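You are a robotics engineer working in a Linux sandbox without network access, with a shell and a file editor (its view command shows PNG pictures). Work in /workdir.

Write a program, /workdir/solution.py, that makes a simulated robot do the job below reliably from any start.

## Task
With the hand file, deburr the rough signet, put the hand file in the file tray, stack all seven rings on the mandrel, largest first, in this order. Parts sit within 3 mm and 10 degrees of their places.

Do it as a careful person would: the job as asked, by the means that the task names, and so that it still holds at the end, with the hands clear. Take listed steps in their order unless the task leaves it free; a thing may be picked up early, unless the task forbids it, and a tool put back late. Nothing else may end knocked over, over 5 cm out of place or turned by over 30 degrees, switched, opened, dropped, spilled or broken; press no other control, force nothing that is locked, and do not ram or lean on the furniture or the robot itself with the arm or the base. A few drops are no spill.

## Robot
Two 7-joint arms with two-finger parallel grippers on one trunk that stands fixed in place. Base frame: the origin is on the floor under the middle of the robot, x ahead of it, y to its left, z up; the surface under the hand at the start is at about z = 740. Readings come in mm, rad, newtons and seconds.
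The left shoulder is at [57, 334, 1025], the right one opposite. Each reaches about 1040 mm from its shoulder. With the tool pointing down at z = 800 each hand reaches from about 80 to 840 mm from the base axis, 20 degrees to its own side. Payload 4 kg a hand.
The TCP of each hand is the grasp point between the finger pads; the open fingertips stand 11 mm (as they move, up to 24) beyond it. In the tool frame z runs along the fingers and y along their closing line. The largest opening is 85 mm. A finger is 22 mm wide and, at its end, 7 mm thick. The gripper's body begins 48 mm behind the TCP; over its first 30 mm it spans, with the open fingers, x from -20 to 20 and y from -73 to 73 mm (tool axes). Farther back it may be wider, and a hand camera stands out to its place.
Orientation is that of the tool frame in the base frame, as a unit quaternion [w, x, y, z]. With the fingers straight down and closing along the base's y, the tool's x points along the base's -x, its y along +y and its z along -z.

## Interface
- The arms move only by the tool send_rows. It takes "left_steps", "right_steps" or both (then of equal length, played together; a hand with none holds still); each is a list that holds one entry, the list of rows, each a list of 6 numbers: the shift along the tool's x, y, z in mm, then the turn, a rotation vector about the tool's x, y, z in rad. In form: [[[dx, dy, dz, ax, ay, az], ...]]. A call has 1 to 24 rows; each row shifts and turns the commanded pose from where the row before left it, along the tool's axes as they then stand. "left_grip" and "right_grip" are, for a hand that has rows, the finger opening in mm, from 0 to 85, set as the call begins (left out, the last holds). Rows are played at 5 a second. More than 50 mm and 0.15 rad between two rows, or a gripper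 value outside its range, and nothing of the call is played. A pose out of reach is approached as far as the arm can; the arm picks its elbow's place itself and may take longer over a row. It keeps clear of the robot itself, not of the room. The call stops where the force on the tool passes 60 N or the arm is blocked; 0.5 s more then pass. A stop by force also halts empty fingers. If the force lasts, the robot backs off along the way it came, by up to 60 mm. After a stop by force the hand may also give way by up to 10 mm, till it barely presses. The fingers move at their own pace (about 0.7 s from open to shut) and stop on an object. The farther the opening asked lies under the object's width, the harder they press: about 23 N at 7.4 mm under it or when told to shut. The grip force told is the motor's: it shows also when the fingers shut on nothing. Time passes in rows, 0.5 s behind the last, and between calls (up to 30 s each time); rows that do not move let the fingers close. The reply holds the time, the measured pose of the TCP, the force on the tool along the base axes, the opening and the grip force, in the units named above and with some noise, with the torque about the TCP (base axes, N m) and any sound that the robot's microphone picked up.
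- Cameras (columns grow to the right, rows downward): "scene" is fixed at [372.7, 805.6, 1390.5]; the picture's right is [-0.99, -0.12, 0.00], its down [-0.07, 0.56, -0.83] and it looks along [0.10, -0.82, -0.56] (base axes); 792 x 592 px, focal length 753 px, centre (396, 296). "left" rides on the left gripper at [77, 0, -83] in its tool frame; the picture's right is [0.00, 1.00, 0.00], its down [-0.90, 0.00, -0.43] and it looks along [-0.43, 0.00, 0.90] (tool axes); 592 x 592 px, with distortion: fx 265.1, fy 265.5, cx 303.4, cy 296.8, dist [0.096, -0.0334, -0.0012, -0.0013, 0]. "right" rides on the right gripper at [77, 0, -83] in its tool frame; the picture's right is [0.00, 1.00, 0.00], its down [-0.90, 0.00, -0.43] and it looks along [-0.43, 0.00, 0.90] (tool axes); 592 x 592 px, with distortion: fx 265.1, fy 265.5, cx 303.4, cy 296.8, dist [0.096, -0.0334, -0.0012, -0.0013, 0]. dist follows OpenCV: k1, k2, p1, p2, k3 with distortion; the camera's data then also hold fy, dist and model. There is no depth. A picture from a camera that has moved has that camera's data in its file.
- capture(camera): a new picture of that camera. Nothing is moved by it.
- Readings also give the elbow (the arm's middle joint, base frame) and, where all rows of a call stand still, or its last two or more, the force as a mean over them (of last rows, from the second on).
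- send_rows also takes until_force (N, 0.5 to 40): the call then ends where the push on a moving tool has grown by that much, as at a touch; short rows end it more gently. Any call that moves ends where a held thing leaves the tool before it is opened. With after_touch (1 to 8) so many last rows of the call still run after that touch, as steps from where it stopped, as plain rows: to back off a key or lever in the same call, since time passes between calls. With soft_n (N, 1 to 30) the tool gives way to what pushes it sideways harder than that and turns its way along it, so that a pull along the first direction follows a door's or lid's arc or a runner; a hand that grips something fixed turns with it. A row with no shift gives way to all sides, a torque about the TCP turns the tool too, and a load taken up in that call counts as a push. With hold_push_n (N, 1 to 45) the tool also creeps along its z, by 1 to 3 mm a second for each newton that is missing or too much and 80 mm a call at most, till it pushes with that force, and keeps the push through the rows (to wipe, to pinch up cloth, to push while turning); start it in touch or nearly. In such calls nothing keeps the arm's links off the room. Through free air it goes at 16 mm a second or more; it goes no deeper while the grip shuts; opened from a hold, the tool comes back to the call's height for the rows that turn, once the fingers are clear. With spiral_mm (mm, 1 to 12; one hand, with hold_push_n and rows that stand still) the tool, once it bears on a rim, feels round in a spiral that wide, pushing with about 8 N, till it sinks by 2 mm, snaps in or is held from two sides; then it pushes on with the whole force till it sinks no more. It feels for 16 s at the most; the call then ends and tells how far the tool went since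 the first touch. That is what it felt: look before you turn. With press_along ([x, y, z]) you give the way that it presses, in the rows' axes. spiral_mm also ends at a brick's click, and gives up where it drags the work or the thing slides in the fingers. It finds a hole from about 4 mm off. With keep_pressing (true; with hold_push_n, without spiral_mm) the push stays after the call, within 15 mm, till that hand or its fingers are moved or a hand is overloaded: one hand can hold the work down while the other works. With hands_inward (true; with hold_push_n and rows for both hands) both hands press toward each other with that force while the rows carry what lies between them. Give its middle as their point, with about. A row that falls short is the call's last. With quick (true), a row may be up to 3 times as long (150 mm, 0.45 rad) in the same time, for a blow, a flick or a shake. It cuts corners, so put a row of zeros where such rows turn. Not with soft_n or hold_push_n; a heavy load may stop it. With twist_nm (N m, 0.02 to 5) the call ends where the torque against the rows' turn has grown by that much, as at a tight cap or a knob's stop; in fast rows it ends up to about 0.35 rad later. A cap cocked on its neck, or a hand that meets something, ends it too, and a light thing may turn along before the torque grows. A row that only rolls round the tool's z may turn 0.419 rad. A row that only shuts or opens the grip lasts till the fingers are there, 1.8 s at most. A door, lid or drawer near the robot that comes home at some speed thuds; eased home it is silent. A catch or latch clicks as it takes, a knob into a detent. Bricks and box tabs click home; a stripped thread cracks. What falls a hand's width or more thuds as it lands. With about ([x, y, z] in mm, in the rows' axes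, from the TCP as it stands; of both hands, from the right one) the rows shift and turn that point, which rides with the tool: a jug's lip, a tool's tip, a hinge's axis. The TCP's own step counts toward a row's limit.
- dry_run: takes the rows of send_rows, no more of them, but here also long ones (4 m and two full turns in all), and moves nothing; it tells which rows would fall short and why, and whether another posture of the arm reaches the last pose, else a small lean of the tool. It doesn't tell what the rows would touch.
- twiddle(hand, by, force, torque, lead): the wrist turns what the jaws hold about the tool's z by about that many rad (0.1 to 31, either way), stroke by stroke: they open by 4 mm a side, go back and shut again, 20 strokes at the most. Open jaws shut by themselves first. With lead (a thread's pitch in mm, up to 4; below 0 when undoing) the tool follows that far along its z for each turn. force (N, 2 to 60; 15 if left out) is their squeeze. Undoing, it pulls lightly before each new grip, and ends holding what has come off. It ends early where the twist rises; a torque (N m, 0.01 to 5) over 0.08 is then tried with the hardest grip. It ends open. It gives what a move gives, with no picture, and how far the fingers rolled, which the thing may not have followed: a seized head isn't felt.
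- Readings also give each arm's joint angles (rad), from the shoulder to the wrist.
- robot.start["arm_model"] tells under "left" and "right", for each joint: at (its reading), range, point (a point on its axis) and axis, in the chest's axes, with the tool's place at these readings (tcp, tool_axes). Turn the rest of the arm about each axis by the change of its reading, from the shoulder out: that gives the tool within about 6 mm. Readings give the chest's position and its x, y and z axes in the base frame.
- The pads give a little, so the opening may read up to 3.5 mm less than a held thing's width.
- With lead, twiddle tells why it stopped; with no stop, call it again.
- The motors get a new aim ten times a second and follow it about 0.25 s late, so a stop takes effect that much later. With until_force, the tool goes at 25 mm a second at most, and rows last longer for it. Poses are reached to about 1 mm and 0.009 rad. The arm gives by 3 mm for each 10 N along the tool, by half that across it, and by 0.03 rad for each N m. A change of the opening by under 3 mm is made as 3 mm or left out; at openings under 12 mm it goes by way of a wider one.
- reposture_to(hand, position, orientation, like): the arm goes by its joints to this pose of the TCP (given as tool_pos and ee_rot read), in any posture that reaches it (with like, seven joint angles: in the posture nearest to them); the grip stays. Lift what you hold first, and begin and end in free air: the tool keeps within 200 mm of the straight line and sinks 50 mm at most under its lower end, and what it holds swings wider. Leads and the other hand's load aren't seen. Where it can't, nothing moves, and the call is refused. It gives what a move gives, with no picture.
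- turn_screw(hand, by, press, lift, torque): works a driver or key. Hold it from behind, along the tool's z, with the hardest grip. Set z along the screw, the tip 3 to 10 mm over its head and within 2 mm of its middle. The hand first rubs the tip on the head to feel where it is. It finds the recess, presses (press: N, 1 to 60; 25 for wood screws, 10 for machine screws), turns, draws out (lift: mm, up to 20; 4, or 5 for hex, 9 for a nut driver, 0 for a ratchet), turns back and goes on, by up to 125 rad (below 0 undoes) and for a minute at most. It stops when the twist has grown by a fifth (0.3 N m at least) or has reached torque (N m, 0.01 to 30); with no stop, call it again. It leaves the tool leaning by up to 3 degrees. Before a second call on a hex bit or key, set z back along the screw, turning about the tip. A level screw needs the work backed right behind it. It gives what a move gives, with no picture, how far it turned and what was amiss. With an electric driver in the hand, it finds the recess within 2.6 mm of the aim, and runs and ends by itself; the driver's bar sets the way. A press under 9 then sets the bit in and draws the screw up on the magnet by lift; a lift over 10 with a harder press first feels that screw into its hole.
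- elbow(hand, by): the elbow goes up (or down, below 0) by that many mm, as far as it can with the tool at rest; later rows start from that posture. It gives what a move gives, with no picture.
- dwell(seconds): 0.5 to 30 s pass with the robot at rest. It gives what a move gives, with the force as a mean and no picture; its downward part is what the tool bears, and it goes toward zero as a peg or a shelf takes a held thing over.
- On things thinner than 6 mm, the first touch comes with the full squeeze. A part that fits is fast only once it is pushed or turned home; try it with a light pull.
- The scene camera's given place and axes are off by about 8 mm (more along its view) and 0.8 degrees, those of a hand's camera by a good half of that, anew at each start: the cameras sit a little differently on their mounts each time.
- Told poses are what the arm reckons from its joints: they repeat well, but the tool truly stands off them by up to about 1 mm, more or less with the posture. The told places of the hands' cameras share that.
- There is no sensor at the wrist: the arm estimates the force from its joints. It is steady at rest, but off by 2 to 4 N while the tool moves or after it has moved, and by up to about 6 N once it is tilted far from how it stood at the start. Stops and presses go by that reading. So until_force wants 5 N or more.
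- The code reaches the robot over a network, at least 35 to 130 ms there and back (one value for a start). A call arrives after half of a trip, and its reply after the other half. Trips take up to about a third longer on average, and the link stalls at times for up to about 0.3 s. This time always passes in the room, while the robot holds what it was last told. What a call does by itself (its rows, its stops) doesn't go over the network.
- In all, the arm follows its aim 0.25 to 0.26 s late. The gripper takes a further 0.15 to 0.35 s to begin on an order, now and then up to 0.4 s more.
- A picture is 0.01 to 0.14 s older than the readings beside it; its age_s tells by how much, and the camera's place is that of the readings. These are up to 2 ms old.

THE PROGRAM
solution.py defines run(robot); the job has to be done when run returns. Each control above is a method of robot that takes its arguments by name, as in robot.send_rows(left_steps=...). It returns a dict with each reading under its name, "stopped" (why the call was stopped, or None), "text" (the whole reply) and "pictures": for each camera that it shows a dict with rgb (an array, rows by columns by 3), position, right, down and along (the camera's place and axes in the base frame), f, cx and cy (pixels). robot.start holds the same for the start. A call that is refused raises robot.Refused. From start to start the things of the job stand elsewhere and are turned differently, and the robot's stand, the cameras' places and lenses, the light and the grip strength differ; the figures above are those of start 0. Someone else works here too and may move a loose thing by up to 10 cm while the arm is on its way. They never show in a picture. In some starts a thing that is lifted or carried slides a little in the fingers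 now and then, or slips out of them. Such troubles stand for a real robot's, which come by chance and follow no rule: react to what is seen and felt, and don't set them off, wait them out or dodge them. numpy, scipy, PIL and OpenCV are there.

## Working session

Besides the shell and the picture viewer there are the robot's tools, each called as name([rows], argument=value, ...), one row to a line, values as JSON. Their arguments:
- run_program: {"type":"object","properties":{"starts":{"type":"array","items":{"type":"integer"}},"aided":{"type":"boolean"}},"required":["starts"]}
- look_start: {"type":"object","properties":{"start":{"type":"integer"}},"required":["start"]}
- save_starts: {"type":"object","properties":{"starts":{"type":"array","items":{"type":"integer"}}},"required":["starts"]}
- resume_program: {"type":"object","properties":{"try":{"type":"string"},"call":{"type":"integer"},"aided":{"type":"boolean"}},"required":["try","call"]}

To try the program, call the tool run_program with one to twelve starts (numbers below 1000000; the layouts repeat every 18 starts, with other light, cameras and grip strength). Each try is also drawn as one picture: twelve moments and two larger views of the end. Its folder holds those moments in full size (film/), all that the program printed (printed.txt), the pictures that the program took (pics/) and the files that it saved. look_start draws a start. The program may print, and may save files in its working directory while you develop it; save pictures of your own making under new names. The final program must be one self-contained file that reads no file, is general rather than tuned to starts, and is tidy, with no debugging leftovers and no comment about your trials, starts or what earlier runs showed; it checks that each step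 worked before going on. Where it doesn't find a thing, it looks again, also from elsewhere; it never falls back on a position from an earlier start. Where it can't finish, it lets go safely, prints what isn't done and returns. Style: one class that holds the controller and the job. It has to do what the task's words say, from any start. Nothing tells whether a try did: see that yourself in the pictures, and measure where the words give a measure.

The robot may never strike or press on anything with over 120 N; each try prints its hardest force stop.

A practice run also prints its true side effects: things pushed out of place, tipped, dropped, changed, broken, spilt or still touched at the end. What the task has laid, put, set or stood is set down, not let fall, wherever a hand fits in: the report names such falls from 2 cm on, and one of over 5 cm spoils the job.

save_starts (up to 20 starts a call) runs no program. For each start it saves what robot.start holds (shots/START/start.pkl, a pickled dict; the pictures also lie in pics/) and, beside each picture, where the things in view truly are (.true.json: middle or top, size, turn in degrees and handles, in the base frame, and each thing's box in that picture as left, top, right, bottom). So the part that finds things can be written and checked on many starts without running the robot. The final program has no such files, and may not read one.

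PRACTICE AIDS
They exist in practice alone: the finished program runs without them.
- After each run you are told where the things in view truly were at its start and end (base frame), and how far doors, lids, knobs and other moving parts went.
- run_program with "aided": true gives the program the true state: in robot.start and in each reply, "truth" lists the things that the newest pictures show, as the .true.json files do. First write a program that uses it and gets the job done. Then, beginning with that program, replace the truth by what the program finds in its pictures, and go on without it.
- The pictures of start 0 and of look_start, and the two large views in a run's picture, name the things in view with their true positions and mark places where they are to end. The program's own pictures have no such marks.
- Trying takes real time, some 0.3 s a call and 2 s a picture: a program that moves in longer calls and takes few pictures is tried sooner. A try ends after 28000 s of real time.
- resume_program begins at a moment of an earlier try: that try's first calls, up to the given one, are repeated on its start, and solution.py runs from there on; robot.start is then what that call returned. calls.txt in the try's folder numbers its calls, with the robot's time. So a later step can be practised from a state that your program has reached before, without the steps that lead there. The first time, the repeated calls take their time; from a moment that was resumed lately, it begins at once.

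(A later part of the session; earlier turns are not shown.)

```bash
cd /workdir && cat dev/p1_geo.py; cat dev/x2.py; cat dev/mk.sh; cat dev/dbg.py
```

```text
"""Deburr the signet, put the hand file in its tray and stack the seven rings on the mandrel.

Lengths are in mm, angles in degrees. A hand's pose is [x, y, z, heading, lean]: the fingers close
along a level line, the camera stands out toward the heading, and the fingers point that way by the
lean. Everything on the table is located in the hand cameras' pictures.
"""
import itertools
from types import SimpleNamespace

import cv2
import numpy as np
from scipy.ndimage import map_coordinates, maximum_filter1d
from scipy.optimize import least_squares, linear_sum_assignment, minimize
from scipy.spatial.transform import Rotation

SIDE = {"left": 1, "right": -1}
OTHER = {"left": "right", "right": "left"}
UP = np.array([0.0, 0.0, 1.0])
STILL = [0.0] * 6

# The robot, in tool axes where they are points.
CAMERA = np.array([77.0, 0.0, -83.0])
FINGER_CORNER = np.array([-11.0, 0.0, 24.0])
SHOULDER = np.array([57.0, 334.0, 1025.0])
WRIST = np.array([0.0, 0.0, -312.0])
FINGERS_IN_PICTURE = np.array([
    [0, 455], [100, 425], [130, 385], [185, 335], [240, 335], [240, 400], [225, 490], [375, 490],
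    [365, 400], [365, 335], [425, 335], [480, 385], [500, 425], [592, 455], [592, 592], [0, 592]])

# The things of the job.
TABLE = 740.0
AREA_MIDDLE, AREA_HALF = np.array([590.0, 0.0]), np.array([300.0, 450.0])
RIM_RADII = (12.5, 11.77, 11.15, 10.33, 9.7, 8.84, 8.17)
SIGNET, SIGNET_FACE, SIGNET_FACE_HALF = 2, 11.1, 8.0
SIGNET_SEAT_YAW = -90.0
RING_HEIGHT, RING_HALF_WALL = 10.5, 0.85
BASE_RADIUS, BASE_TOP, FIRST_SEAT, SEAT_PITCH, MANDREL_TIP = 35.0, 748.0, 762.0, 14.0, 865.5
BLOCK_HALF, BLOCK_TOP = np.array([35.0, 45.0]), 754.0
TRAY_HALF, TRAY_TOP, TRAY_FLOOR = np.array([127.0, 37.0]), 754.0, 744.0
CARD_SLANT, CARD_TOP = 0.58, 1005.0
FILE_HALF, HANDLE_HALF, HANDLE_MIDDLE = np.array([101.5, 8.5]), np.array([43.7, 8.5]), -57.8
BLADE_HALF_WIDTH, FILE_STEPS = 6.0, ((-103.5, 1), (-3.7, 1), (101.5, -1))


class Setback(Exception):
    """A step that did not work."""


# ---------------------------------------------------------------- geometry

def toward(angle):
    return np.array([np.cos(np.radians(angle)), np.sin(np.radians(angle))])


def turned(points, angle):
    c, s = toward(angle)
    return np.asarray(points, float) @ np.array([[c, s], [-s, c]])


def wrapped(angle, middle=0.0):
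    return (angle - middle + 180.0) % 360.0 - 180.0 + middle


def at_height(points, z):
    points = np.asarray(points, float)
    return np.concatenate([points, np.broadcast_to(z, points.shape[:-1])[..., None]], axis=-1)


def tool_axes(heading, lean):
    ahead, (c, s) = np.append(toward(heading), 0.0), toward(lean)
    x, z = ahead * c + UP * s, ahead * s - UP * c
    return np.column_stack([x, np.cross(z, x), z])


def pose_with(tool_point, place, heading, lean):
    """The pose that brings a point of the tool to a place."""
    return np.r_[place - tool_axes(heading, lean) @ tool_point, heading, lean]


def grasp_pose(middle, floor, heading, lean, behind=None):
    """The pose that has a low thing on this floor between the lowest parts of the finger pads."""
    behind = behind or (3.5 if lean > 10 else 11.0)
    return pose_with(FINGER_CORNER, np.append(middle - behind * toward(heading), floor + 1.8), heading, lean)


def in_tool(pose, place):
    return (place - pose[:3]) @ tool_axes(*pose[3:])


def shifted(pose, xy=(0.0, 0.0), z=0.0):
    return pose + np.r_[xy, z, 0.0, 0.0]


def solid(middle, top, half=(0.0, 0.0), yaw=0.0, radius=0.0, floor=TABLE):
    """A thing that stands on the table, with a rounded rectangle as its footprint."""
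    return SimpleNamespace(middle=np.array(middle, float), floor=floor, top=top, half=np.array(half, float),
                           yaw=yaw, radius=radius)


def footprint_distance(thing, points):
    beyond = np.abs(turned(points - thing.middle, -thing.yaw)) - thing.half
    return np.linalg.norm(np.maximum(beyond, 0.0), axis=-1) - thing.radius


def hand_places(pose, opening):
    """Points on the surface of the fingers, the gripper, its camera and the wrist."""
    inner, points = opening / 2, []
    for z, thickness in ((24, 7), (18, 7), (12, 7.5), (6, 8), (0, 10), (-6, 14), (-14, 20)):
        points += [(x, s * (inner + y), z) for x in (-11, -5.5, 0, 5.5, 11) for y in (0, thickness)
                   for s in (-1, 1)]
    for z, half, thick in ((-26, inner + 27, 12), (-37, inner + 31, 11), (-37, inner + 15, 20),
                           (-58, inner / 2 + 48, 12), (-58, 42, 20), (-80, 66, 12), (-80, 42, 22), (-95, 62, 22)):
        points += [(x, y, z) for x in (-thick, 0, thick) for y in np.linspace(-half, half, 9)]
    points += [(x, y, z) for x in (-62, -45) for y in (-25, 0, 25) for z in (-75, -95, -115)]
    points += [(x, y, z) for x, z in ((65, -89), (89, -77), (101, -102)) for y in (-15, 0, 15)]
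    points += [(90, y, -150) for y in (-45, 0, 45)]
    points += [(*(46 * toward(a)), z) for a in range(0, 360, 30) for z in range(-95, -360, -25)]
    return pose[:3] + np.array(points, float) @ tool_axes(*pose[3:]).T


def seat_height(size):
    return FIRST_SEAT + SEAT_PITCH * size


def ring_width(size):
    return 2 * (RIM_RADII[size] + RING_HALF_WALL) - 0.5 * (size == SIGNET)


def lying_file(middle, floor, yaw, pitch=0.0):
    """The hand file; its yaw points along the blade, which rises by the pitch."""
    file = solid(middle, floor + np.abs(toward(pitch)[::-1]) @ FILE_HALF + FILE_HALF[1], FILE_HALF, wrapped(yaw),
                 floor=floor)
    file.pitch, file.centre = pitch, np.append(middle, floor + FILE_HALF[1])
    return file


def file_places(middle, yaw, pitch=0.0):
    """Points on the underside of the hand file."""
    axes, points = tool_axes(yaw, pitch), []
    for first, last, half_width, depth in ((-101.5, -14, 8.5, 8.5), (-14, -3, 6, 6), (-3, 101.5, 6, 1)):
        points += [(x, y, depth) for x in np.linspace(first, last, 12) for y in (-half_width, half_width)]
    return middle + np.array(points) @ axes.T


# ---------------------------------------------------------------- outlines, as points and their normals

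def circle_outline(radius, count=48):
    normals = toward((np.arange(count) + 0.5) * 360.0 / count - 180.0).T
    return radius * normals, normals


def box_outline(half):
    points, normals = [], []
    for axis, sign in itertools.product((0, 1), (-1, 1)):
        normal, along = sign * np.eye(2)[axis], np.eye(2)[1 - axis]
        for t in np.linspace(-1, 1, 3 + int(half[1 - axis] / 4)) * (half[1 - axis] - 4):
            points.append(normal * half[axis] + along * t)
            normals.append(normal)
    return np.array(points), np.array(normals)


def file_outline():
    """The long sides of the file's handle and blade."""
    sides = [(x, FILE_HALF[1]) for x in range(-88, -33, 6)] + [(x, BLADE_HALF_WIDTH) for x in range(18, 92, 6)]
    return (np.array([(x, sign * y) for x, y in sides for sign in (-1, 1)]),
            np.array([(0.0, sign) for _ in sides for sign in (-1, 1)]))


def rim_outline(size):
    """The middle line of a ring's upper rim; the signet has its flat face toward +x."""
    points, normals = circle_outline(RIM_RADII[size])
    if size != SIGNET:
        return points, normals
    corner = np.degrees(np.arctan2(SIGNET_FACE_HALF, SIGNET_FACE))
    flank = corner + np.degrees(np.arccos(RIM_RADII[size] / np.hypot(SIGNET_FACE, SIGNET_FACE_HALF)))
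    rays = normals.copy()
    for i, angle in enumerate(np.degrees(np.arctan2(rays[:, 1], rays[:, 0]))):
        if abs(angle) < flank:
            on_face = abs(angle) < corner
            normals[i] = toward(0.0 if on_face else np.copysign(flank, angle))
            points[i] = rays[i] * (SIGNET_FACE if on_face else RIM_RADII[size]) / (rays[i] @ normals[i])
    return points, normals



class Counted:
    def __init__(self, robot):
        self.robot, self.calls, self.start, self.Refused = robot, 0, robot.start, robot.Refused
    def __getattr__(self, name):
        def call(**k):
            self.calls += 1
            return getattr(self.robot, name)(**k)
        return call

class Dev(Jeweller):
    def step(self, afresh):
        state = {k: v for k, v in vars(self).items() if k not in ('robot', 'reading', 'step')}
        STATES[self.robot.calls] = (afresh, copy.deepcopy(state))
        dbg('-- call', self.robot.calls, 't', self.reading['t'])
        super().step(afresh)

STATES = {}
RESUME = None
def run(robot):
    j = Dev(Counted(robot))
    if RESUME:
        afresh, state = pickle.load(open(f'/workdir/runs/{RESUME[0]}/states.pkl', 'rb'))[RESUME[1]]
        vars(j).update(state); j.robot.calls = RESUME[1]
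        if 'left_tool_pos' not in j.reading: j.reading = j.robot.dwell(seconds=0.5)
        first = [afresh]; step = j.step
        j.step = lambda a: step(first.pop() if first else a)
    try:
        j.run()
    finally:
        pickle.dump(KEPT, open('kept.pkl', 'wb')); pickle.dump(STATES, open('states.pkl', 'wb'))
        print('.' * 2500)
cd /workdir/dev; cat p1_geo.py p2_vis.py dbg.py p3_ctl.py $1 > ../solution.py; python -m pyflakes ../solution.py 2>/dev/null; python -m py_compile ../solution.py

import pickle, copy
np.set_printoptions(precision=1, suppress=True, linewidth=200)
KEPT = []
def dbg(*a):
    print(*[round(float(x), 2) if isinstance(x, (float, np.floating)) else np.array(x) if isinstance(x, list) else x for x in a])
def keep(tag, **k):
    KEPT.append(SimpleNamespace(tag=tag, **copy.deepcopy(k)))
```

```bash
cd /workdir && cat dev/p2_vis.py
```

```text
# ---------------------------------------------------------------- pictures

def make_view(picture, offset=0.0):
    u, _, vt = np.linalg.svd(np.array([picture["right"], picture["down"], picture["along"]], float).T)
    rgb = np.ascontiguousarray(picture["rgb"])
    free = cv2.fillPoly(np.ones(rgb.shape[:2], np.uint8), [FINGERS_IN_PICTURE], 0)
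    lens = np.array([[picture["f"], 0, picture["cx"]], [0, picture["fy"], picture["cy"]], [0, 0, 1]], float)
    place = np.array(picture["position"], float) + offset
    return SimpleNamespace(rgb=rgb, free=free, lens=lens, dist=np.array(picture["dist"], float),
                           told_place=place, told_axes=u @ vt, place=place, axes=u @ vt, wood=np.zeros(3))


def remount(view, mount):
    """Corrects a view by its camera's mounting error: a shift, and a turn as the shift it makes 200 mm away."""
    view.place = view.told_place + view.told_axes @ mount[:3]
    view.axes = view.told_axes @ Rotation.from_rotvec(mount[3:] / 200.0).as_matrix()


def project(view, points):
    q = (points - view.place) @ view.axes
    depth = np.maximum(q[..., 2], 1e-3)
    x, y = q[..., 0] / depth, q[..., 1] / depth
    k1, k2, p1, p2 = view.dist[:4]
    r2 = x * x + y * y
    gain = np.where(r2 < 3, 1 + k1 * r2 + k2 * r2 * r2, 10.0)
    u = x * gain + 2 * p1 * x * y + p2 * (r2 + 2 * x * x)
    v = y * gain + p1 * (r2 + 2 * y * y) + 2 * p2 * x * y
    return np.stack([view.lens[0, 0] * u + view.lens[0, 2], view.lens[1, 1] * v + view.lens[1, 2]], axis=-1)


def on_plane(view, pixels, z):
    flat = cv2.undistortPointsIter(pixels.reshape(-1, 1, 2), view.lens, view.dist, None, None, (3, 20, 1e-6))
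    rays = at_height(flat.reshape(-1, 2), 1.0) @ view.axes.T
    return view.place + rays * ((z - view.place[2]) / rays[:, 2:])


def grid(middle, half, step):
    """Table coordinates of a map whose rows run along x and whose columns run along y."""
    half = np.broadcast_to(half, 2)
    xs, ys = (middle[i] - half[i] + step * np.arange(int(2 * half[i] / step) + 1) for i in (0, 1))
    return np.stack(np.meshgrid(xs, ys, indexing="ij"), axis=-1)


def tones(view, points):
    """Log colours at a 2-D array of points, against the table's wood; NaN where the view is of no use."""
    pixels = project(view, points).astype(np.float32)
    u, v = pixels[..., 0], pixels[..., 1]
    colour = np.log(cv2.remap(view.rgb, u, v, cv2.INTER_CUBIC) + np.float32(6)) - view.wood
    offset = points - view.place
    steep = np.hypot(offset[..., 0], offset[..., 1]) < -1.2 * offset[..., 2]
    colour[~steep | (cv2.remap(view.free, u, v, cv2.INTER_NEAREST) == 0)] = np.nan
    return colour.astype(np.float32)


def mosaic(views, points):
    """The median over the views of the tones at these points."""
    stack = np.sort([tones(view, points) for view in views], axis=0)
    count = np.isfinite(stack).sum(axis=0, keepdims=True)
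    low, high = (np.take_along_axis(stack, np.maximum(i, 0), axis=0)[0] for i in ((count - 1) // 2, count // 2))
    return (low + high) / 2


def lightness(colour):
    return colour.mean(axis=-1)


def redness(colour):
    return colour[..., 0] - colour[..., 1]


def greyness(colour):
    return colour[..., 2] - colour[..., 0]


def blurred(image, sigma):
    return cv2.GaussianBlur(image, (0, 0), sigma)


def blobs(mask, points, least_width):
    """The rectangles round a map's patches, each as a solid with its long side first."""
    kernel = cv2.getStructuringElement(cv2.MORPH_ELLIPSE, (least_width, least_width))
    count, labels = cv2.connectedComponents(cv2.morphologyEx(mask.astype(np.uint8), cv2.MORPH_OPEN, kernel))
    found = []
    for patch in range(1, count):
        middle, size, yaw = cv2.minAreaRect(points[labels == patch].astype(np.float32))
        found.append(solid(middle, TABLE, np.sort(size)[::-1] / 2, yaw + 90 * (size[1] > size[0])))
    return found


# ---------------------------------------------------------------- calibration on the table's grain

def grain_map(view, points):
    colour = tones(view, at_height(points, TABLE))
    seen = np.isfinite(colour[..., 0])
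    colour[~seen] = np.median(colour[seen], axis=0)
    grain = blurred(lightness(colour), 1.0) - blurred(lightness(colour), 6.0)
    wood = seen & (greyness(colour) < -0.17) & (np.abs(redness(colour) - 0.18) < 0.2) & (np.abs(grain) < 0.15)
    return grain, cv2.erode(wood.astype(np.uint8), np.ones((31, 31), np.uint8), borderValue=0)


def grain_matches(first, second, search, half=12):
    """Map positions of the same bits of grain in two grain maps."""
    reach = half + search
    common = np.pad((first[1] & second[1])[reach:-reach - 1, reach:-reach - 1], (reach, reach + 1))
    corners = cv2.goodFeaturesToTrack(first[0], 30, 0.05, 14, mask=common, blockSize=15)
    matches = []
    for col, row in [] if corners is None else corners[:, 0].astype(int):
        fit = cv2.matchTemplate(second[0][row - reach:row + reach + 1, col - reach:col + reach + 1],
                                first[0][row - half:row + half + 1, col - half:col + half + 1],
                                cv2.TM_CCOEFF_NORMED)
        i, j = np.unravel_index(fit.argmax(), fit.shape)
        if fit[i, j] < 0.75 or min(i, j) == 0 or max(i, j) == 2 * search:
            continue
        q = fit[i - 1:i + 2, j - 1:j + 2]
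        slope = np.array([q[2, 1] - q[0, 1], q[1, 2] - q[1, 0]]) / 2
        mixed = (q[2, 2] + q[0, 0] - q[0, 2] - q[2, 0]) / 4
        curve = np.array([[q[2, 1] + q[0, 1] - 2 * q[1, 1], mixed], [mixed, q[1, 2] + q[1, 0] - 2 * q[1, 1]]])
        if np.linalg.eigvalsh(curve)[1] < -0.01:
            peak = np.array([row + i, col + j]) - search - np.linalg.solve(curve, slope)
            matches.append([(row, col), peak])
    return np.array(matches, float)


def calibrate(views):
    """The mounting error that makes one camera's views agree on the table, and how many matches bear it out."""
    points, mount, pairs = grid(AREA_MIDDLE, AREA_HALF, 1.0), np.zeros(6), []

    def misfit(trial):
        for view in views:
            remount(view, trial)
        return np.concatenate([(on_plane(a, in_a, TABLE) - on_plane(b, in_b, TABLE))[:, :2].ravel()
                               for a, b, in_a, in_b in pairs])

    for search in (24, 8, 3):
        maps, pairs = [grain_map(view, points) for view in views], []
        for i, j in itertools.combinations(range(len(views)), 2):
            matches = grain_matches(maps[i], maps[j], search)
            if len(matches):
                spots = at_height(matches + points[0, 0], TABLE)
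                pairs.append((views[i], views[j], project(views[i], spots[:, 0]), project(views[j], spots[:, 1])))
        if not pairs:
            return mount, 0
        for scale in (3.0, 1.0, 0.4):
            mount = least_squares(misfit, mount, loss="cauchy", f_scale=scale).x
        agreeing = int((np.abs(misfit(mount)) < 1.0).sum()) // 2
    return mount, agreeing


# ---------------------------------------------------------------- finding the things

def outline_map(image, step, outline, contrast):
    """For each place of a map, the mean contrast of an outline laid there. `contrast` gets a function
    that gives the map's values at some distance outside the outline."""
    points, normals = outline
    margin = int(np.abs(points).max() / step) + 12
    padded = cv2.copyMakeBorder(image, *[margin] * 4, cv2.BORDER_REPLICATE)
    centre = margin + (np.array(image.shape) - 1) / 2

    def values(point):
        return cv2.getRectSubPix(padded, image.shape[::-1], tuple((centre + point / step)[::-1]))

    return sum(contrast(lambda out: values(p + out * n)) for p, n in zip(points, normals)) / len(points)


def fit_edges(views, thing, outline, inside, reach=5.0):
    """Moves a solid onto its silhouettes in the views; `inside` maps tones to a value that is higher on the
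    thing than round it. Returns the share of its outline that was met."""
    met = 0.0
    for span in (reach, 2.0):
        points, normals = (turned(part, thing.yaw) for part in outline)
        steps, rows, gaps, looked = np.arange(-span, span + 0.1, 0.25), [], [], 0
        for view in views:
            faces_camera = ((view.place[:2] - thing.middle - points) * normals).sum(axis=1) > 0
            lines = thing.middle + points[:, None] + steps[:, None] * normals[:, None]
            profile = inside(tones(view, at_height(lines, np.where(faces_camera, thing.floor, thing.top)[:, None])))
            fall = profile[:, :-4] - profile[:, 4:]
            for point, normal, line in zip(points, normals, fall):
                if np.isfinite(line).all():
                    looked += 1
                    weight = np.maximum(line - 0.6 * line.max(), 0.0) * (np.abs(steps[2:-2] - steps[2 + line.argmax()]) < 1.3)
                    if line.max() > 0.06 and 0 < line.argmax() < len(line) - 1:
                        rows.append([*normal, (point[0] * normal[1] - point[1] * normal[0]) / 50.0, 1.0])
                        gaps.append(weight @ steps[2:-2] / weight.sum())
        if len(rows) < 12:
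            return 0.0
        rows, gaps = np.array(rows), np.array(gaps)
        fit = least_squares(lambda x: np.r_[rows @ x - gaps, x * [0.1, 0.1, 0.2, 2.0]], np.zeros(4), loss="cauchy",
                            f_scale=span / 6)
        thing.middle = thing.middle + fit.x[:2]
        thing.yaw += np.degrees(fit.x[2] / 50.0)
        met = (np.abs(fit.fun[:-4]) < 0.8).sum() / looked
    return met


def darkness(colour):
    return -np.exp(lightness(colour))


def dimness(colour):
    """How much darker than at their outer end these lines of tones are, up to a limit."""
    return np.minimum(lightness(colour[:, -1:]) - lightness(colour), 0.3)


def peaks(score, points, least, apart, most):
    """The cells of a map's highest separate peaks, the highest first."""
    found = []
    while score.max() > least and len(found) < most:
        found.append(np.unravel_index(score.argmax(), score.shape))
        score = np.where(np.linalg.norm(points - points[found[-1]], axis=-1) < apart, -np.inf, score)
    return found


def find_mandrel(views, colour, points):
    """The mandrel, by its round black base."""
    dark = (lightness(colour) < -0.6) & (greyness(colour) > 0.28)
    wood = (greyness(colour) < 0.25) & ~dark
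    outline = circle_outline(BASE_RADIUS)
    score = outline_map(dark.astype(np.float32) - wood, 1.0, outline, lambda at: (at(-5) - at(6)) / 2)
    bases = [solid(points[cell], BASE_TOP, radius=BASE_RADIUS) for cell in peaks(score, points, 0.5, 30, 3)]
    shares = [fit_edges(views, base, outline, darkness) for base in bases]
    return bases[np.argmax(shares)] if max(shares, default=0.0) > 0.4 else None


def find_block(views, mandrel):
    """The bench block near the mandrel, by the edges of its top."""
    points = grid(mandrel.middle, 190.0, 1.0)
    light = blurred(np.nan_to_num(lightness(mosaic(views, at_height(points, BLOCK_TOP)))), 0.7)
    score = outline_map(light, 1.0, box_outline(BLOCK_HALF),
                        lambda at: np.clip(at(-1.5) - at(1.5), -0.1, 0.1) - np.minimum(np.abs(at(-3) - at(-6)), 0.1))
    return solid(points.reshape(-1, 2)[score.argmax()], BLOCK_TOP, BLOCK_HALF) if score.max() > 0.02 else None


def find_tray(views, colour, points):
    """The file tray, by its dark red wood."""
    mask = (redness(colour) > -0.06) & (lightness(colour) < -0.35)
    image, outline, yaws = blurred(mask.astype(np.float32), 2.5)[::3, ::3], box_outline(TRAY_HALF), range(0, 180, 3)
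    scores = np.array([outline_map(image, 3.0, [turned(part[::2], yaw) for part in outline], lambda at: at(-10) - at(6))
                       for yaw in yaws])
    turn, row, col = np.unravel_index(scores.argmax(), scores.shape)
    tray = solid(points[3 * row, 3 * col], TRAY_TOP, TRAY_HALF, yaws[turn])
    return tray if scores.max() > 0.5 and fit_edges(views, tray, outline, dimness, reach=8.0) > 0.3 else None


def file_tone(colour):
    return np.maximum(redness(colour), greyness(colour)) * np.clip((lightness(colour) + 2.0) / 0.8, 0.0, 1.0)


def fit_file(views, file):
    """The file that lies near this one, by the outline of its orange handle and grey blade, and how well it fits."""
    outline, slope = file_outline(), np.tan(np.radians(file.pitch))
    heights, bulges = file.centre[2] + slope * outline[0][:, 0], np.where(outline[0][:, 0] < 0, 2.7, 1.0)
    axis = solid(file.middle, heights + bulges, yaw=file.yaw, floor=heights - bulges)
    share = fit_edges(views, axis, outline, file_tone, 7.0)

    def colours(points):
        return mosaic(views, at_height(axis.middle + turned(points, axis.yaw), file.centre[2] + slope * points[..., 0]))

    slides, score, errors = np.arange(-15.0, 15.1, 0.25), 0.0, []
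    for place, rise in FILE_STEPS:
        before, after = file_tone(colours((place + slides + np.array([[-1.2], [1.2]]))[..., None] * [1.0, 0.0]))
        score = score + np.nan_to_num(np.tanh(rise * (after - before) / 0.3))
    slide = slides[score.argmax()]
    for end, _ in FILE_STEPS[::2]:
        line = np.exp(colours(grid([end + slide, 0.0], [6.0, 3.0], 0.5))).mean(axis=1)
        after, change = line[-6:].mean(axis=0), line[:6].mean(axis=0) - line[-6:].mean(axis=0)
        errors.append(12.5 * (((line - after) @ change).mean() / (change @ change + 1e-6) - 0.5))
    if np.abs(errors).max() < 3:
        slide += np.mean(errors)
    return lying_file(axis.middle + slide * toward(axis.yaw), file.floor, axis.yaw, file.pitch), share


def find_file(views, colour, points, floor_at):
    """The hand file, by its handle. It lies level, or else, which takes several views to tell, propped up."""
    orange = (redness(colour) > 0.22) & (greyness(colour) < -0.3) & (lightness(colour) > -1.5)
    guesses = [lying_file(blob.middle - HANDLE_MIDDLE * toward(yaw), float(floor_at(blob.middle)), yaw)
               for blob in blobs(orange, points, 7) if (np.abs(blob.half - HANDLE_HALF) < [14, 7]).all()
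               for yaw in (blob.yaw, blob.yaw + 180)]
    fits = [fit_file(views, guess) for guess in guesses]
    if len(views) > 1 and all(share < 0.5 for _, share in fits):
        for guess, pitch in itertools.product(guesses, (3.0, 6.0, 9.0, -5.0, -8.0, -11.0)):
            floor = TABLE + FILE_HALF[0] * abs(toward(pitch)[1]) - 7.0 * (pitch < 0)
            file, share = fit_file(views, lying_file(guess.middle, floor, guess.yaw, pitch))
            fits.append((file, share - 0.05))
    file, share = max(fits, key=lambda fit: fit[1], default=(None, 0.0))
    return file if share > 0.3 else None


def find_card(colour, points, mandrel):
    """The foot of the instruction card behind the mandrel, as the line x = offset + slope * y."""
    pale = (greyness(colour) > 0.25) & (lightness(colour) > -0.3) & (redness(colour) > -0.35)
    pale = cv2.morphologyEx(pale.astype(np.uint8), cv2.MORPH_OPEN, np.ones((17, 31), np.uint8)) > 0
    pale &= (points[..., 0] > mandrel.middle[0] + 50) & (np.abs(points[..., 1] - mandrel.middle[1]) < 250)
    columns = np.flatnonzero(pale.any(axis=0))
    if len(columns) < 100:
        return np.array([mandrel.middle[0] + 100.0, 0.0])
    x, y = points[pale.argmax(axis=0)[columns], columns].T
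    return least_squares(lambda q: q[0] + q[1] * y - x, [np.percentile(x, 30), 0.0], loss="cauchy", f_scale=4.0).x


def find_others(colour, points, known, card):
    """Tins, cases and the like: no part of the job, but in its way."""
    foreign = (greyness(colour) > 0.3) | (greyness(colour) < -0.2)
    for thing in known:
        foreign &= footprint_distance(thing, points) > 5
    score = outline_map(foreign.astype(np.float32), 1.0, circle_outline(20.0, 24), lambda at: at(0) - at(22))
    score[points[..., 0] > card[0] + card[1] * points[..., 1] - 25] = 0.0
    return [solid(points[cell], TABLE + 30, radius=34.0) for cell in peaks(score, points, 0.6, 40, 6)]


def ring_at(size, middle, floor, yaw=0.0, score=1.0):
    ring = solid(middle, floor + RING_HEIGHT, yaw=yaw, radius=RIM_RADII[size] + RING_HALF_WALL, floor=float(floor))
    ring.size, ring.score = size, score
    return ring


def rim_image(views, points, step):
    """The mean over the views of the fine detail in blue, in which the silver rims are bright lines."""
    total, count = 0.0, 0.0
    for view in views:
        blue = tones(view, points)[..., 2]
        seen = np.isfinite(blue)
        blue[~seen] = 0.0
        level = blurred(blue, 5.0 / step) / np.maximum(blurred(seen.astype(np.float32), 5.0 / step), 1e-3)
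        total, count = total + seen * np.clip(blue - level, -0.6, 0.6), count + seen
    return (total / np.maximum(count, 1.0)).astype(np.float32)


def ridge(at):
    return np.tanh((at(0.0) - np.maximum(at(-1.6), at(1.6))) / 0.15)


def fit_rims(views, middle, floor, sizes, reach):
    """For each of these sizes, the ring that best explains the views near a place, with its score."""
    step = 0.25
    points = grid(middle, reach + 17.0, step)
    image = rim_image(views, at_height(points, floor + RING_HEIGHT), step)

    def score(outline, places, yaw):
        line, normals = (turned(part, yaw) for part in outline)
        cells = (places[..., None, :] + line - points[0, 0]) / step
        return ridge(lambda out: map_coordinates(image, np.moveaxis(cells + out * normals / step, -1, 0), order=1,
                                                 mode="nearest")).mean(axis=-1)

    rings, places = [], grid(middle, reach, 0.7).reshape(-1, 2)
    for size in sizes:
        outline, turns = rim_outline(size), size == SIGNET
        yaws = np.arange(0.0, 360.0, 12.0) if turns else [0.0]
        coarse = np.array([score(outline, places, yaw) for yaw in yaws])
        i, j = np.unravel_index(coarse.argmax(), coarse.shape)
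        first = np.r_[places[j], yaws[i] / 10]
        fit = minimize(lambda x: -score(outline, x[:2], 10 * x[2] * turns), first, method="Nelder-Mead",
                       options=dict(initial_simplex=np.vstack([first, first + 0.4 * np.eye(3)]), xatol=0.01))
        rings.append(ring_at(size, fit.x[:2], floor, wrapped(10 * fit.x[2]) * turns, -fit.fun))
    return rings


def ring_candidates(views, points, floors, step):
    """Places of a map where a thin bright circle shows, the clearest first."""
    image = rim_image(views, at_height(points, floors + RING_HEIGHT), step)
    score = np.max([outline_map(image, step, circle_outline(radius, 24), ridge) for radius in RIM_RADII], axis=0)
    return [(points[cell], floors[cell]) for cell in peaks(score, points, 0.15, 14, 12)]



def fit_held_ring(view, size, middle, top, yaw):
    """The middle of a ring between the fingers, by the outer edge of its bright rim, and how clearly it shows."""
    step, reach = 0.2, 5.0
    points = grid(middle, reach + 17.0, step)
    image = blurred(np.nan_to_num(tones(view, at_height(points, top))[..., 2]), 1.0)
    line, normals = (turned(part, yaw) for part in rim_outline(size))
    places = grid(middle, reach, step).reshape(-1, 2)
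    cells = (places[:, None] + line - points[0, 0]) / step
    inner, rim, outer = (map_coordinates(image, np.moveaxis(cells + out * normals / step, -1, 0), order=1)
                         for out in (-1.4, 0.0, 1.4))
    score = (np.tanh((rim - outer) / 0.5) + 0.5 * np.tanh((rim - inner) / 0.5)).mean(axis=1) / 1.5
    return places[score.argmax()], score.max()


def burr_mark(view, signet):
    """How much the burr darkens the signet's bright rim at its back, against the rim on either side."""
    angles = np.arange(-26.0, 27.0, 2.0)
    radii = RIM_RADII[SIGNET] + np.arange(-2.0, 2.1, 0.25)
    points = signet.middle + toward(signet.yaw + 180 + angles).T[:, None] * radii[:, None]
    rim = np.sort(tones(view, at_height(points, signet.top))[..., 2], axis=1)[:, -5:].mean(axis=1)
    middle = np.convolve(rim[np.abs(angles) < 11], np.ones(3) / 3, "valid")
    return (np.median(rim[angles < -11]) + np.median(rim[angles > 11])) / 2 - middle.min()
```

```bash
cd /workdir && grep -v '^\.\.\.' runs/031_start2/printed.txt | cut -c1-200 | head -230
```

```text
-- call 0 t 0.0
cal left [ 4.6  3.5 -5.9  0.1  0.1 -0.1] 886 [585.3 -89.8] [5.3 5.1 4.8]
cal right [ 4.7  0.2  0.  -1.7  1.8  0.5] 697 [585.1 -89.4] [5.2 5.1 4.7]
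rings 0:0.97@487,-251 1:0.99@608,-6 2:0.99@350,135 3:0.99@541,2 4:0.99@657,-81 5:0.99@567,87 6:0.98@662,-0
map [-101.    1.] [744.3   0.1] [ 380.1 -109.6   90.1] [ 537.6 -172.8 -164.6] [[469. 216.]
 [569. 219.]]
-- call 47 t 57.8
move 2 right [350.4 134.6 765.8 168.1   0. ] to [ 493.2 -111.6] 108.0
 seen [-0.   0.2  0.8  0.1  0.   0.2  0.2] [-0.8 -0.3] -0.72 [ 0.6  0.9 -0.7  1.4  0.7  1.   1.4]
 grip 23.2 -0.3 29.5 [ 0.7  0.3  0.1 -0.2 -0.2]
 set True [ 0.5 -0.   0.  -0.3  0.2] [-1.  -0.1  1.1] 23.2
-- call 58 t 92.9
 file 0.95 [ 2.  -0.3] 0.31 [ 0.3  0.6 -0.   1.9  0.1  0.3 -0.2]
 grip 17.2 0.2 29.5 [ 0.4 -0.2  0.4  0.2 -0.2]
 set True [ 0.1  1.   0.3  0.  -0. ] [ 0.2  1.2 -1.6] 17.2
-- call 71 t 112.7
filing [ 606.9 -263.2  765.8   15.4    0. ] -42.0 180 0.0
 file 0.98 [5.  0.8] 0.12 [ 0.   0.8 -0.2  1.4  0.2  1.   0. ]
 grip 17.2 0.2 29.4 [ 0.8 -0.1  0.1 -0.   0. ]
 seen [0.1 0.6 1.  0.2 0.1 0.1 0.1] [0.1 1.2] -1.49 [-0.2  1.4 -1.2  2.  -0.6 -0.5  1.9]
 grip 23.2 -0.3 29.2 [0.3 0.  0.4 0.  0.1]
 burr 0 0.82 [ 0.4 -0.4]
  mark 0.36
 bout 11.32 [ 0.  -0.2  1. ]
  pressed [ 0.7  0.5 -0.2  0.1 -0.6] [-4.6 -1.8 12.1]
  stroked [ 1.2  3.  -1.6 -0.3  0.1] [-1.1  1.6  9.1] 17.2 23.2
  stroked [ 0.1  0.7 -2.8 -0.   0.1] [ 0.4  4.  10. ] 17.2 23.2
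  stroked [-0.4 -1.8 -4.3  0.2  0. ] [-2.3  1.4 10.1] 17.2 23.2
  opened [-0.3 -2.1 -4.3  0.2  0.1] [0.2 0.1 0. ]
  regrip 17.2 [-1.4 -3.7 -4.9 -0.1  0.1] [ 0.  -1.5  1.3]
  stroked [ 0.8  2.9 -6.1  0.3 -0.1] [-2.2  3.7 10.5] 17.2 23.2
  opened [ 0.6  2.  -6.5  0.1 -0.1] [-0.7  0.2 -0.7]
  regrip 17.2 [ 0.3 -0.3 -3.9  0.2  0.4] [ 0.3 -0.5 -0.6]
  stroked [ 0.6  2.7 -5.9  0.1 -0.4] [ 0.1  2.4 10. ] 17.2 23.2
  opened [ 0.3  2.1 -6.  -0.2 -0.3] [0.7 0.1 0.7]
  regrip 17.2 [-0.2 -0.3 -3.6 -0.1  0.1] [-0.4 -0.2  0.4]
  stroked [ 1.4  3.  -5.3  0.1 -0.2] [-0.2  2.7  9.3] 17.2 23.2
  opened [ 1.   2.2 -5.2  0.3 -0.1] [0.4 0.9 0.5]
  regrip 17.2 [ 0.6  0.  -3.9 -0.1  0.2] [-0.4  0.2  1.4]
 burr 1 0.8 [0. 0.]
  mark 0.37
 bout 11.52 [-0.4 -0.4  1.2]
  pressed [ 1.   1.  -3.9  0.3 -0.1] [-3.2 -1.6 12. ]
  stroked [ 0.8  2.6 -5.2 -0.2 -0.3] [-2.   3.4 10.2] 17.2 23.2
  opened [ 0.6  1.8 -5.3 -0.2 -0.3] [-0.2  0.3  0.1]
  regrip 17.2 [-0.7 -0.5 -4.  -0.1  0.3] [-0.2  1.6  0.6]
  stroked [ 1.4  3.9 -5.3  0.4 -0.5] [-2.   2.7 11.8] 17.2 23.2
  opened [ 0.9  2.8 -5.3  0.6 -0.4] [-0.1 -0.4 -0.1]
  regrip 17.2 [-0.4  0.2 -5.  -0.4  0. ] [-0.2  0.5 -0.3]
  stroked [ 1.5  3.9 -6.3  0.2  0. ] [-1.8  4.  11.3] 17.2 22.8
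  opened [ 1.3  1.7 -6.4  0.2  0. ] [0.  0.9 1.2]
  regrip 17.2 [ 0.6  0.1 -4.8 -0.4  0.1] [-0.3  0.8 -0.9]
  stroked [ 2.2  2.9 -6.3  0.4 -0. ] [-1.4  3.3 10.2] 17.2 22.8
  opened [ 2.6  1.6 -6.5  0.5  0. ] [0.2 0.4 0.1]
  regrip 17.2 [ 0.1 -0.2 -5.  -0.4  0. ] [ 0.8 -0.2  0. ]
  stroked [ 1.9  3.  -6.6  0.2 -0.1] [-2.8  4.7 11.8] 17.2 22.8
  opened [ 1.9  1.4 -6.5  0.3  0. ] [-0.2 -0.3 -0.4]
  regrip 17.2 [-0.1  0.1 -5.7 -0.2  0.1] [-0.1  0.   0.4]
  stroked [ 1.7  3.  -6.7  0.4 -0.2] [-1.4  4.8 11.9] 17.2 22.8
  opened [ 2.1  1.  -6.8  0.1 -0. ] [0.2 0.5 0. ]
  regrip 17.2 [ 0.2  0.2 -5.2  0.2 -0.1] [ 0.4  0.1 -0.3]
 burr 2 0.76 [ 0.  -0.2]
  mark -0.1
 bout 10.52 [-0.1  0.8  0.2]
  pressed [ 0.4 -0.6 -5.3  0.1 -0.2] [-2.5 -0.8 11.2]
Setback: the file does not lie on the burr.
-- call 155 t 226.5
 set True [ 0.4  0.5 -2.9 -0.   0. ] [0.9 0.3 1.1] 17.2
rings 0:0.98@487,-251 1:0.98@608,-6 2:0.99@495,-110 3:0.97@540,2 4:0.99@657,-81 5:0.99@567,87 6:0.96@662,-0
map [-101.    1.] [744.2   0.1] [ 380.1 -109.4   90.1] [ 548.6 -280.6 -164.4] [[571. 218.]
 [468. 218.]]
-- call 212 t 302.2
filing [ 591.  -268.8  765.8   15.6    0. ] -42.0 180 0.0
 file 0.98 [ 1.7 -0.2] 0.17 [ 0.2  0.7  0.1  1.5 -0.1  0.9  0.2]
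 grip 17.2 0.2 29.6 [-0.7 -0.2 -0.4 -0.5 -0.1]
 seen [0.  0.6 1.  0.2 0.1 0.1 0.1] [-0.8  1. ] -0.37 [-0.2  1.3 -1.1  2.  -0.4 -0.5  1.7]
 grip 23.2 -0.3 29.6 [ 0.1 -0.2  0.4 -0.1  0.1]
 burr 2 0.86 [ 0.6 -0.2]
  mark 0.02
 bout 9.92 [ 0.   0.1 -0.4]
  pressed [ 0.3  0.3 -0.7 -0.1 -0.1] [-1.8 -0.7  9.8]
  stroked [ 1.1  2.3 -1.9  0.5 -0. ] [-1.7  3.   7.4] 17.2 23.2
  stroked [-0.3 -0.3 -3.1 -0.2  0.1] [-0.8  2.2  5.8] 17.2 23.2
  stroked [-0.2  0.2 -4.9 -0.2  0.1] [-1.6  3.1  8.2] 17.2 23.2
  opened [-0.1 -0.8 -4.9  0.1  0.1] [ 0.2  0.2 -0.2]
  regrip 17.2 [-1.4 -2.6 -3.4 -0.4  0.3] [-0.2 -0.5  0.7]
  stroked [ 0.6  2.9 -4.6  0.1 -0.3] [-1.3  2.   7.7] 17.2 23.2
  opened [ 0.5  2.2 -4.8  0.1 -0.4] [ 0.3 -0.4  0. ]
  regrip 17.2 [ 0.2  0.2 -3.6  0.1  0.1] [-0.7  0.  -0.4]
  stroked [ 0.9  2.7 -5.   0.1 -0. ] [-0.9  3.6  7.8] 17.2 23.2
  opened [ 0.9  1.3 -4.9 -0.2  0. ] [-0.5  0.4  0.1]
  regrip 17.2 [-0.1 -0.3 -3.6 -0.1  0. ] [0.4 0.3 0.2]
  stroked [ 0.8  2.4 -5.   0.5 -0. ] [-1.9  3.2  8.8] 17.2 23.2
  opened [ 0.7  2.1 -5.   0.5 -0. ] [-1.   0.4 -1. ]
  regrip 17.2 [-0.1  0.5 -4.4 -0.6 -0. ] [-0.4  0.   0.7]
 burr 3 0.87 [-0.2  0.4]
  mark -0.05
 bout 9.82 [-0.2  0.2 -0.5]
  pressed [ 0.7 -0.2 -4.4  0.2 -0.1] [-2.9 -0.7 11. ]
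Setback: the file does not lie on the burr.
-- call 259 t 373.6
 set True [-0.1 -0.5 -2.5 -0.  -0. ] [0.6 0.  0. ] 17.2
rings 0:0.98@487,-251 1:0.98@608,-6 2:0.99@495,-110 3:0.98@541,2 4:0.99@657,-81 5:0.99@567,87 6:0.97@662,-0
map [-101.    1.] [743.8   0.1] [ 380.1 -109.6   90.1] [ 543.5 -283.  -164.2] [[570. 219.]
 [469. 216.]]
-- call 317 t 451.2
filing [ 585.9 -271.   765.8   15.8    0. ] -42.0 180 0.0
 file 1.0 [ 1.2 -0. ] 0.11 [ 0.3  0.7  0.4  1.5 -0.3  0.9  0.4]
 grip 17.2 0.2 30.0 [-0.2  0.3  0.2  0.4  0.1]
 seen [0.1 0.7 1.  0.2 0.1 0.1 0.1] [-0.9  0.8] -0.17 [-0.2  1.3 -1.1  2.  -0.3 -0.5  1.5]
 grip 23.2 -0.3 29.5 [ 0.2 -0.2  0.6  0.2 -0.1]
 burr 3 0.85 [0. 0.]
  mark 0.04
Setback: the right hand lost what it held.
-- call 334 t 481.7
rings 0:0.97@487,-251 1:0.99@608,-6 2:0.57@495,-109 3:0.99@540,2 4:0.97@657,-81 5:0.98@567,87 6:0.95@662,-0
map [-101.    1.] [743.7   0.1] [ 379.9 -109.7   90.1] [ 528.6 -189.3  110.7] [[568. 219.]
 [469. 216.]]
-- call 386 t 549.8
 file 1.0 [2.2 0. ] -0.02 [ 0.7  0.8  0.9  1.6 -0.8  1.2 -0.7]
 grip 17.6 0.6 29.9 [ 0.1  0.5  0.6 -0.  -0.1]
 set True [ 0.2 -0.2  1.5 -0.   0. ] [-0.4 -0.8  0.2] 17.2
Setback: the signet was not found, or the file lay on something.
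-- call 398 t 575.1
rings 0:0.98@487,-251 1:0.99@608,-6 2:0.99@498,-109 3:0.99@540,2 4:0.99@657,-81 5:0.99@567,87 6:0.97@662,-0
map [-101.    1.] [743.6   0.1] [ 379.8 -109.7   90.1] [ 608.8 -280.2 -129.6] [[569. 219.]
 [469. 216.]]
-- call 446 t 634.6
filing [ 636.8 -246.3  765.8   50.4    0. ] -42.0 180 0.0
 file 0.98 [ 0.7 -0.2] 0.02 [ 0.4  0.9  0.5  1.3 -0.4  1.1  1. ]
 grip 17.2 0.2 29.5 [-0.7  1.   0.7  0.3  0. ]
 seen [0.  0.6 1.  0.2 0.1 0.1 0.1] [-0.9  0.9] -2.51 [ 0.   1.1 -0.8  2.1 -0.  -0.6  0.9]
 grip 23.2 -0.3 29.7 [-0.6 -0.4 -0.3  0.  -0. ]
 burr 3 0.85 [ 0.4 -0.2]
  mark -0.02
 bout 10.02 [ 0.3 -0.5 -0.3]
  pressed [ 0.3 -0.4  0.5 -0.2 -0.5] [-1.5 -0.1  9. ]
  stroked [ 0.6  0.9 -0.8  0.5  0.3] [-1.3  3.2  6.6] 17.2 23.2
  stroked [-0.7  1.4 -2.2  0.1 -0.3] [-3.9  3.7  9.3] 17.2 23.2
  stroked [ 0.5  0.  -3.3 -0.1 -0.1] [-2.9  3.5  7.4] 17.2 23.2
  stroked [ 0.4  0.  -4.8 -0.  -0.2] [-1.6  2.7  8.9] 17.2 23.2
  opened [ 0.7 -1.6 -4.7 -0.2 -0.1] [-0.1 -0.2  0.5]
  regrip 17.2 [-0.1 -2.8 -4.1 -0.2  0.4] [-0.1 -0.8  1. ]
  stroked [ 0.3  2.3 -4.9  0.3 -0.4] [-2.4  3.1  8.7] 17.2 23.2
  opened [ 0.5  1.6 -5.1  0.2 -0.3] [-1.1 -0.4 -0.3]
  regrip 17.2 [-0.7 -0.3 -3.4  0.2  0.2] [-0.2 -0.3  0.7]
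  stroked [ 1.3  2.5 -4.3 -0.2 -0. ] [-2.4  2.8 10.5] 17.2 23.2
  opened [ 1.3  1.3 -4.6 -0.2 -0. ] [-0.7  0.5  0.8]
  regrip 17.2 [ 0.2 -0.4 -3.6 -0.2 -0.1] [ 0.3 -0.8 -0.1]
Setback: the right hand was stopped: stopped in row 4 (right hand): the held thing left the tool; the commanded pose is now the measured one.
-- call 484 t 696.0
rings 0:0.98@487,-251 1:0.99@608,-6 2:0.74@497,-109 3:0.99@540,2 4:0.98@657,-81 5:0.99@567,87 6:0.96@662,-0
map [-101.    1.] [743.9   0.1] [ 379.9 -109.8   90. ] [ 542.9 -203.2  115.9] [[569. 219.]
 [468. 218.]]
-- call 535 t 763.8
 file 1.0 [1.8 0.1] 0.02 [ 0.6  0.8  0.9  1.6 -0.8  1.2 -0.6]
 grip 17.6 0.6 30.0 [-0.   0.2  1.1  0.1  0.5]
 set True [-0.  -0.1  2.2  0.1 -0.3] [-0.4 -0.2  1. ] 17.2
Setback: the signet was not found, or the file lay on something.
-- call 547 t 790.5
rings 0:0.98@487,-252 1:0.99@608,-6 2:0.99@497,-110 3:0.99@540,2 4:0.99@657,-81 5:0.99@567,87 6:0.97@662,-0
map [-101.    1.] [743.6   0.1] [ 379.9 -109.7   90.1] [ 612.5 -308.9 -124.2] [[571. 217.]
 [473. 216.]]
-- call 595 t 848.0
filing [ 637.2 -272.5  765.8   55.8    0. ] -42.0 180 0.0
 file 1.0 [1. 0.] -0.02 [ 0.2  0.8  0.3  1.3 -0.2  1.   1. ]
 grip 17.2 0.2 29.9 [-0.7  0.   0.2 -0.   0.3]
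 seen [0.  0.6 1.  0.2 0.1 0.1 0.1] [-0.7  0.8] -1.35 [ 0.1  1.  -0.7  2.1  0.1 -0.6  0.8]
 grip 23.2 -0.3 29.7 [ 0.6  0.2 -0.3  0.1 -0.1]
 burr 4 0.86 [0.  0.2]
  mark -0.05
 bout 10.02 [-0.2 -0.5 -0.3]
  pressed [1.1 0.7 1.8 0.1 0.3] [-1.3  0.6  9.5]
  stroked [-0.3  2.7  0.8  0.4 -0.4] [-1.7  2.5  9.2] 17.2 23.2
  stroked [-0.  -0.7 -0.4 -0.1 -0.3] [-2.5  1.4  7.1] 17.2 23.2
  stroked [ 0.7 -0.9 -1.7 -0.4  0.2] [0.  1.4 7.6] 17.2 23.2
  stroked [-0.1  0.8 -3.5  0.4 -0.1] [-1.1  1.4  8.2] 17.2 23.2
  stroked [-0.1 -0.9 -4.6  0.   0.1] [-0.9  2.   6.5] 17.2 23.2
  opened [-0.3 -0.9 -4.6  0.   0. ] [-0.5  0.2 -0.6]
  regrip 17.2 [-0.7 -3.  -3.6 -0.   0. ] [-0.6 -0.3 -0.8]
  stroked [ 0.9  2.5 -5.4 -0.1 -0. ] [-2.1  2.5  8.3] 17.2 23.2
  opened [ 1.6  1.6 -5.5 -0.3  0. ] [-1.2  0.8 -1. ]
  regrip 17.2 [-0.2 -0.1 -3.3  0.3 -0.1] [-0.5  0.3  0.5]
 burr 5 0.86 [0. 0.]
  mark 0.04
-- call 633 t 911.2
stow right [379.9 -65.7 769.8  90.1   0. ]
 set True [ 0.2 -0.4 -2.3  0.3 -0.2] [ 0.3 -2.   0.7] 17.2
 stowed (array([0.3, 0.5]), np.float64(-179.51946077495904))
-- call 643 t 927.7
stack 0 right [ 485.8 -258.8  767.9   80.    33. ] 75.0
 seen [ 1.   0.4  0.1 -0.1 -0.1 -0.   0.1] [0.3 0.6] 0.0 [-0.5  0.7 -0.4  2.  -0.6  0.6  2.2]
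 grip 27.2 0.5 30.2 [ 0.7 -0.3  0.3 -0.4  0.3]
 inhand 27.2 0.63 [-0.5 -1.2] base 0.42 [-0.5  0.1] [-0.   0.6 -0.2  1.6 -0.6  0.7  1.6]
 seat True -0.4 [ 0.7 -1. ] [ 3.6 -0.7  1.2] 27.2
-- call 657 t 951.8
stack 1 left [605.3   0.9 767.9 -70.   33. ] -75.0
 seen [ 1.   0.8  0.  -0.  -0.1 -0.1] [-0.1  0.2] 0.0 [-0.1  1.  -0.8  1.6  0.5  0.4  0.5]
 grip 25.6 0.36 29.8 [ 1.2  0.5 -0.3 -0.  -0.2]
 inhand 25.6 0.68 [0.2 0.6] base 0.58 [-0.4  0.1] [ 0.   0.9 -0.9  1.4  0.5  0.6  0.5]
 seat True 0.5 [-0.2 -0.4] [ 0.2  1.9 -0.1] 25.6
-- call 672 t 978.3
stack 2 right [ 493.7 -101.7  781.9  -63.9   33. ] 90.0
 seen [ 1.   0.2  0.   0.  -0.1] [ 0.7 -1.2] 1.12 [ 1.1  0.9  0.5  1.6  0.2  0.9 -2. ]
 grip 23.2 -0.3 29.8 [0.5 0.2 0.4 0.2 0.1]
Setback: the right hand was stopped: stopped in row 13 (right hand): the held thing left the tool; the commanded pose is now the measured one.
Not done: 2 of 7 rings are stacked.
```

```bash
cd /workdir && ls runs/031_start2/ && sed -n 88,125p runs/031_start2/calls.txt | cut -c1-420
```

```text
calls.txt
film
film.png
kept.pkl
pics
printed.txt
solution.py
states.pkl
88 136.3 s send_rows
89 139.9 s send_rows
90 141.1 s send_rows
91 142.7 s send_rows
92 144.4 s send_rows
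93 146.2 s send_rows
94 147.9 s send_rows
95 148.7 s send_rows
96 150.4 s send_rows
97 151.3 s send_rows
98 152.5 s send_rows
99 154.2 s send_rows
100 155.0 s send_rows
101 157.0 s send_rows
102 157.9 s send_rows
103 159.1 s send_rows
104 160.8 s send_rows
105 161.6 s send_rows
106 163.0 s send_rows
107 163.9 s send_rows
108 165.1 s send_rows
109 166.9 s send_rows
110 167.7 s send_rows
111 169.3 s send_rows
112 170.2 s send_rows
113 171.4 s send_rows
114 172.7 s send_rows
115 172.8 s capture
116 173.8 s send_rows
117 177.3 s send_rows
118 178.5 s send_rows
119 180.1 s send_rows
120 181.8 s send_rows
121 182.6 s send_rows
122 184.2 s send_rows
123 185.1 s send_rows
124 186.5 s send_rows
125 188.4 s send_rows
```

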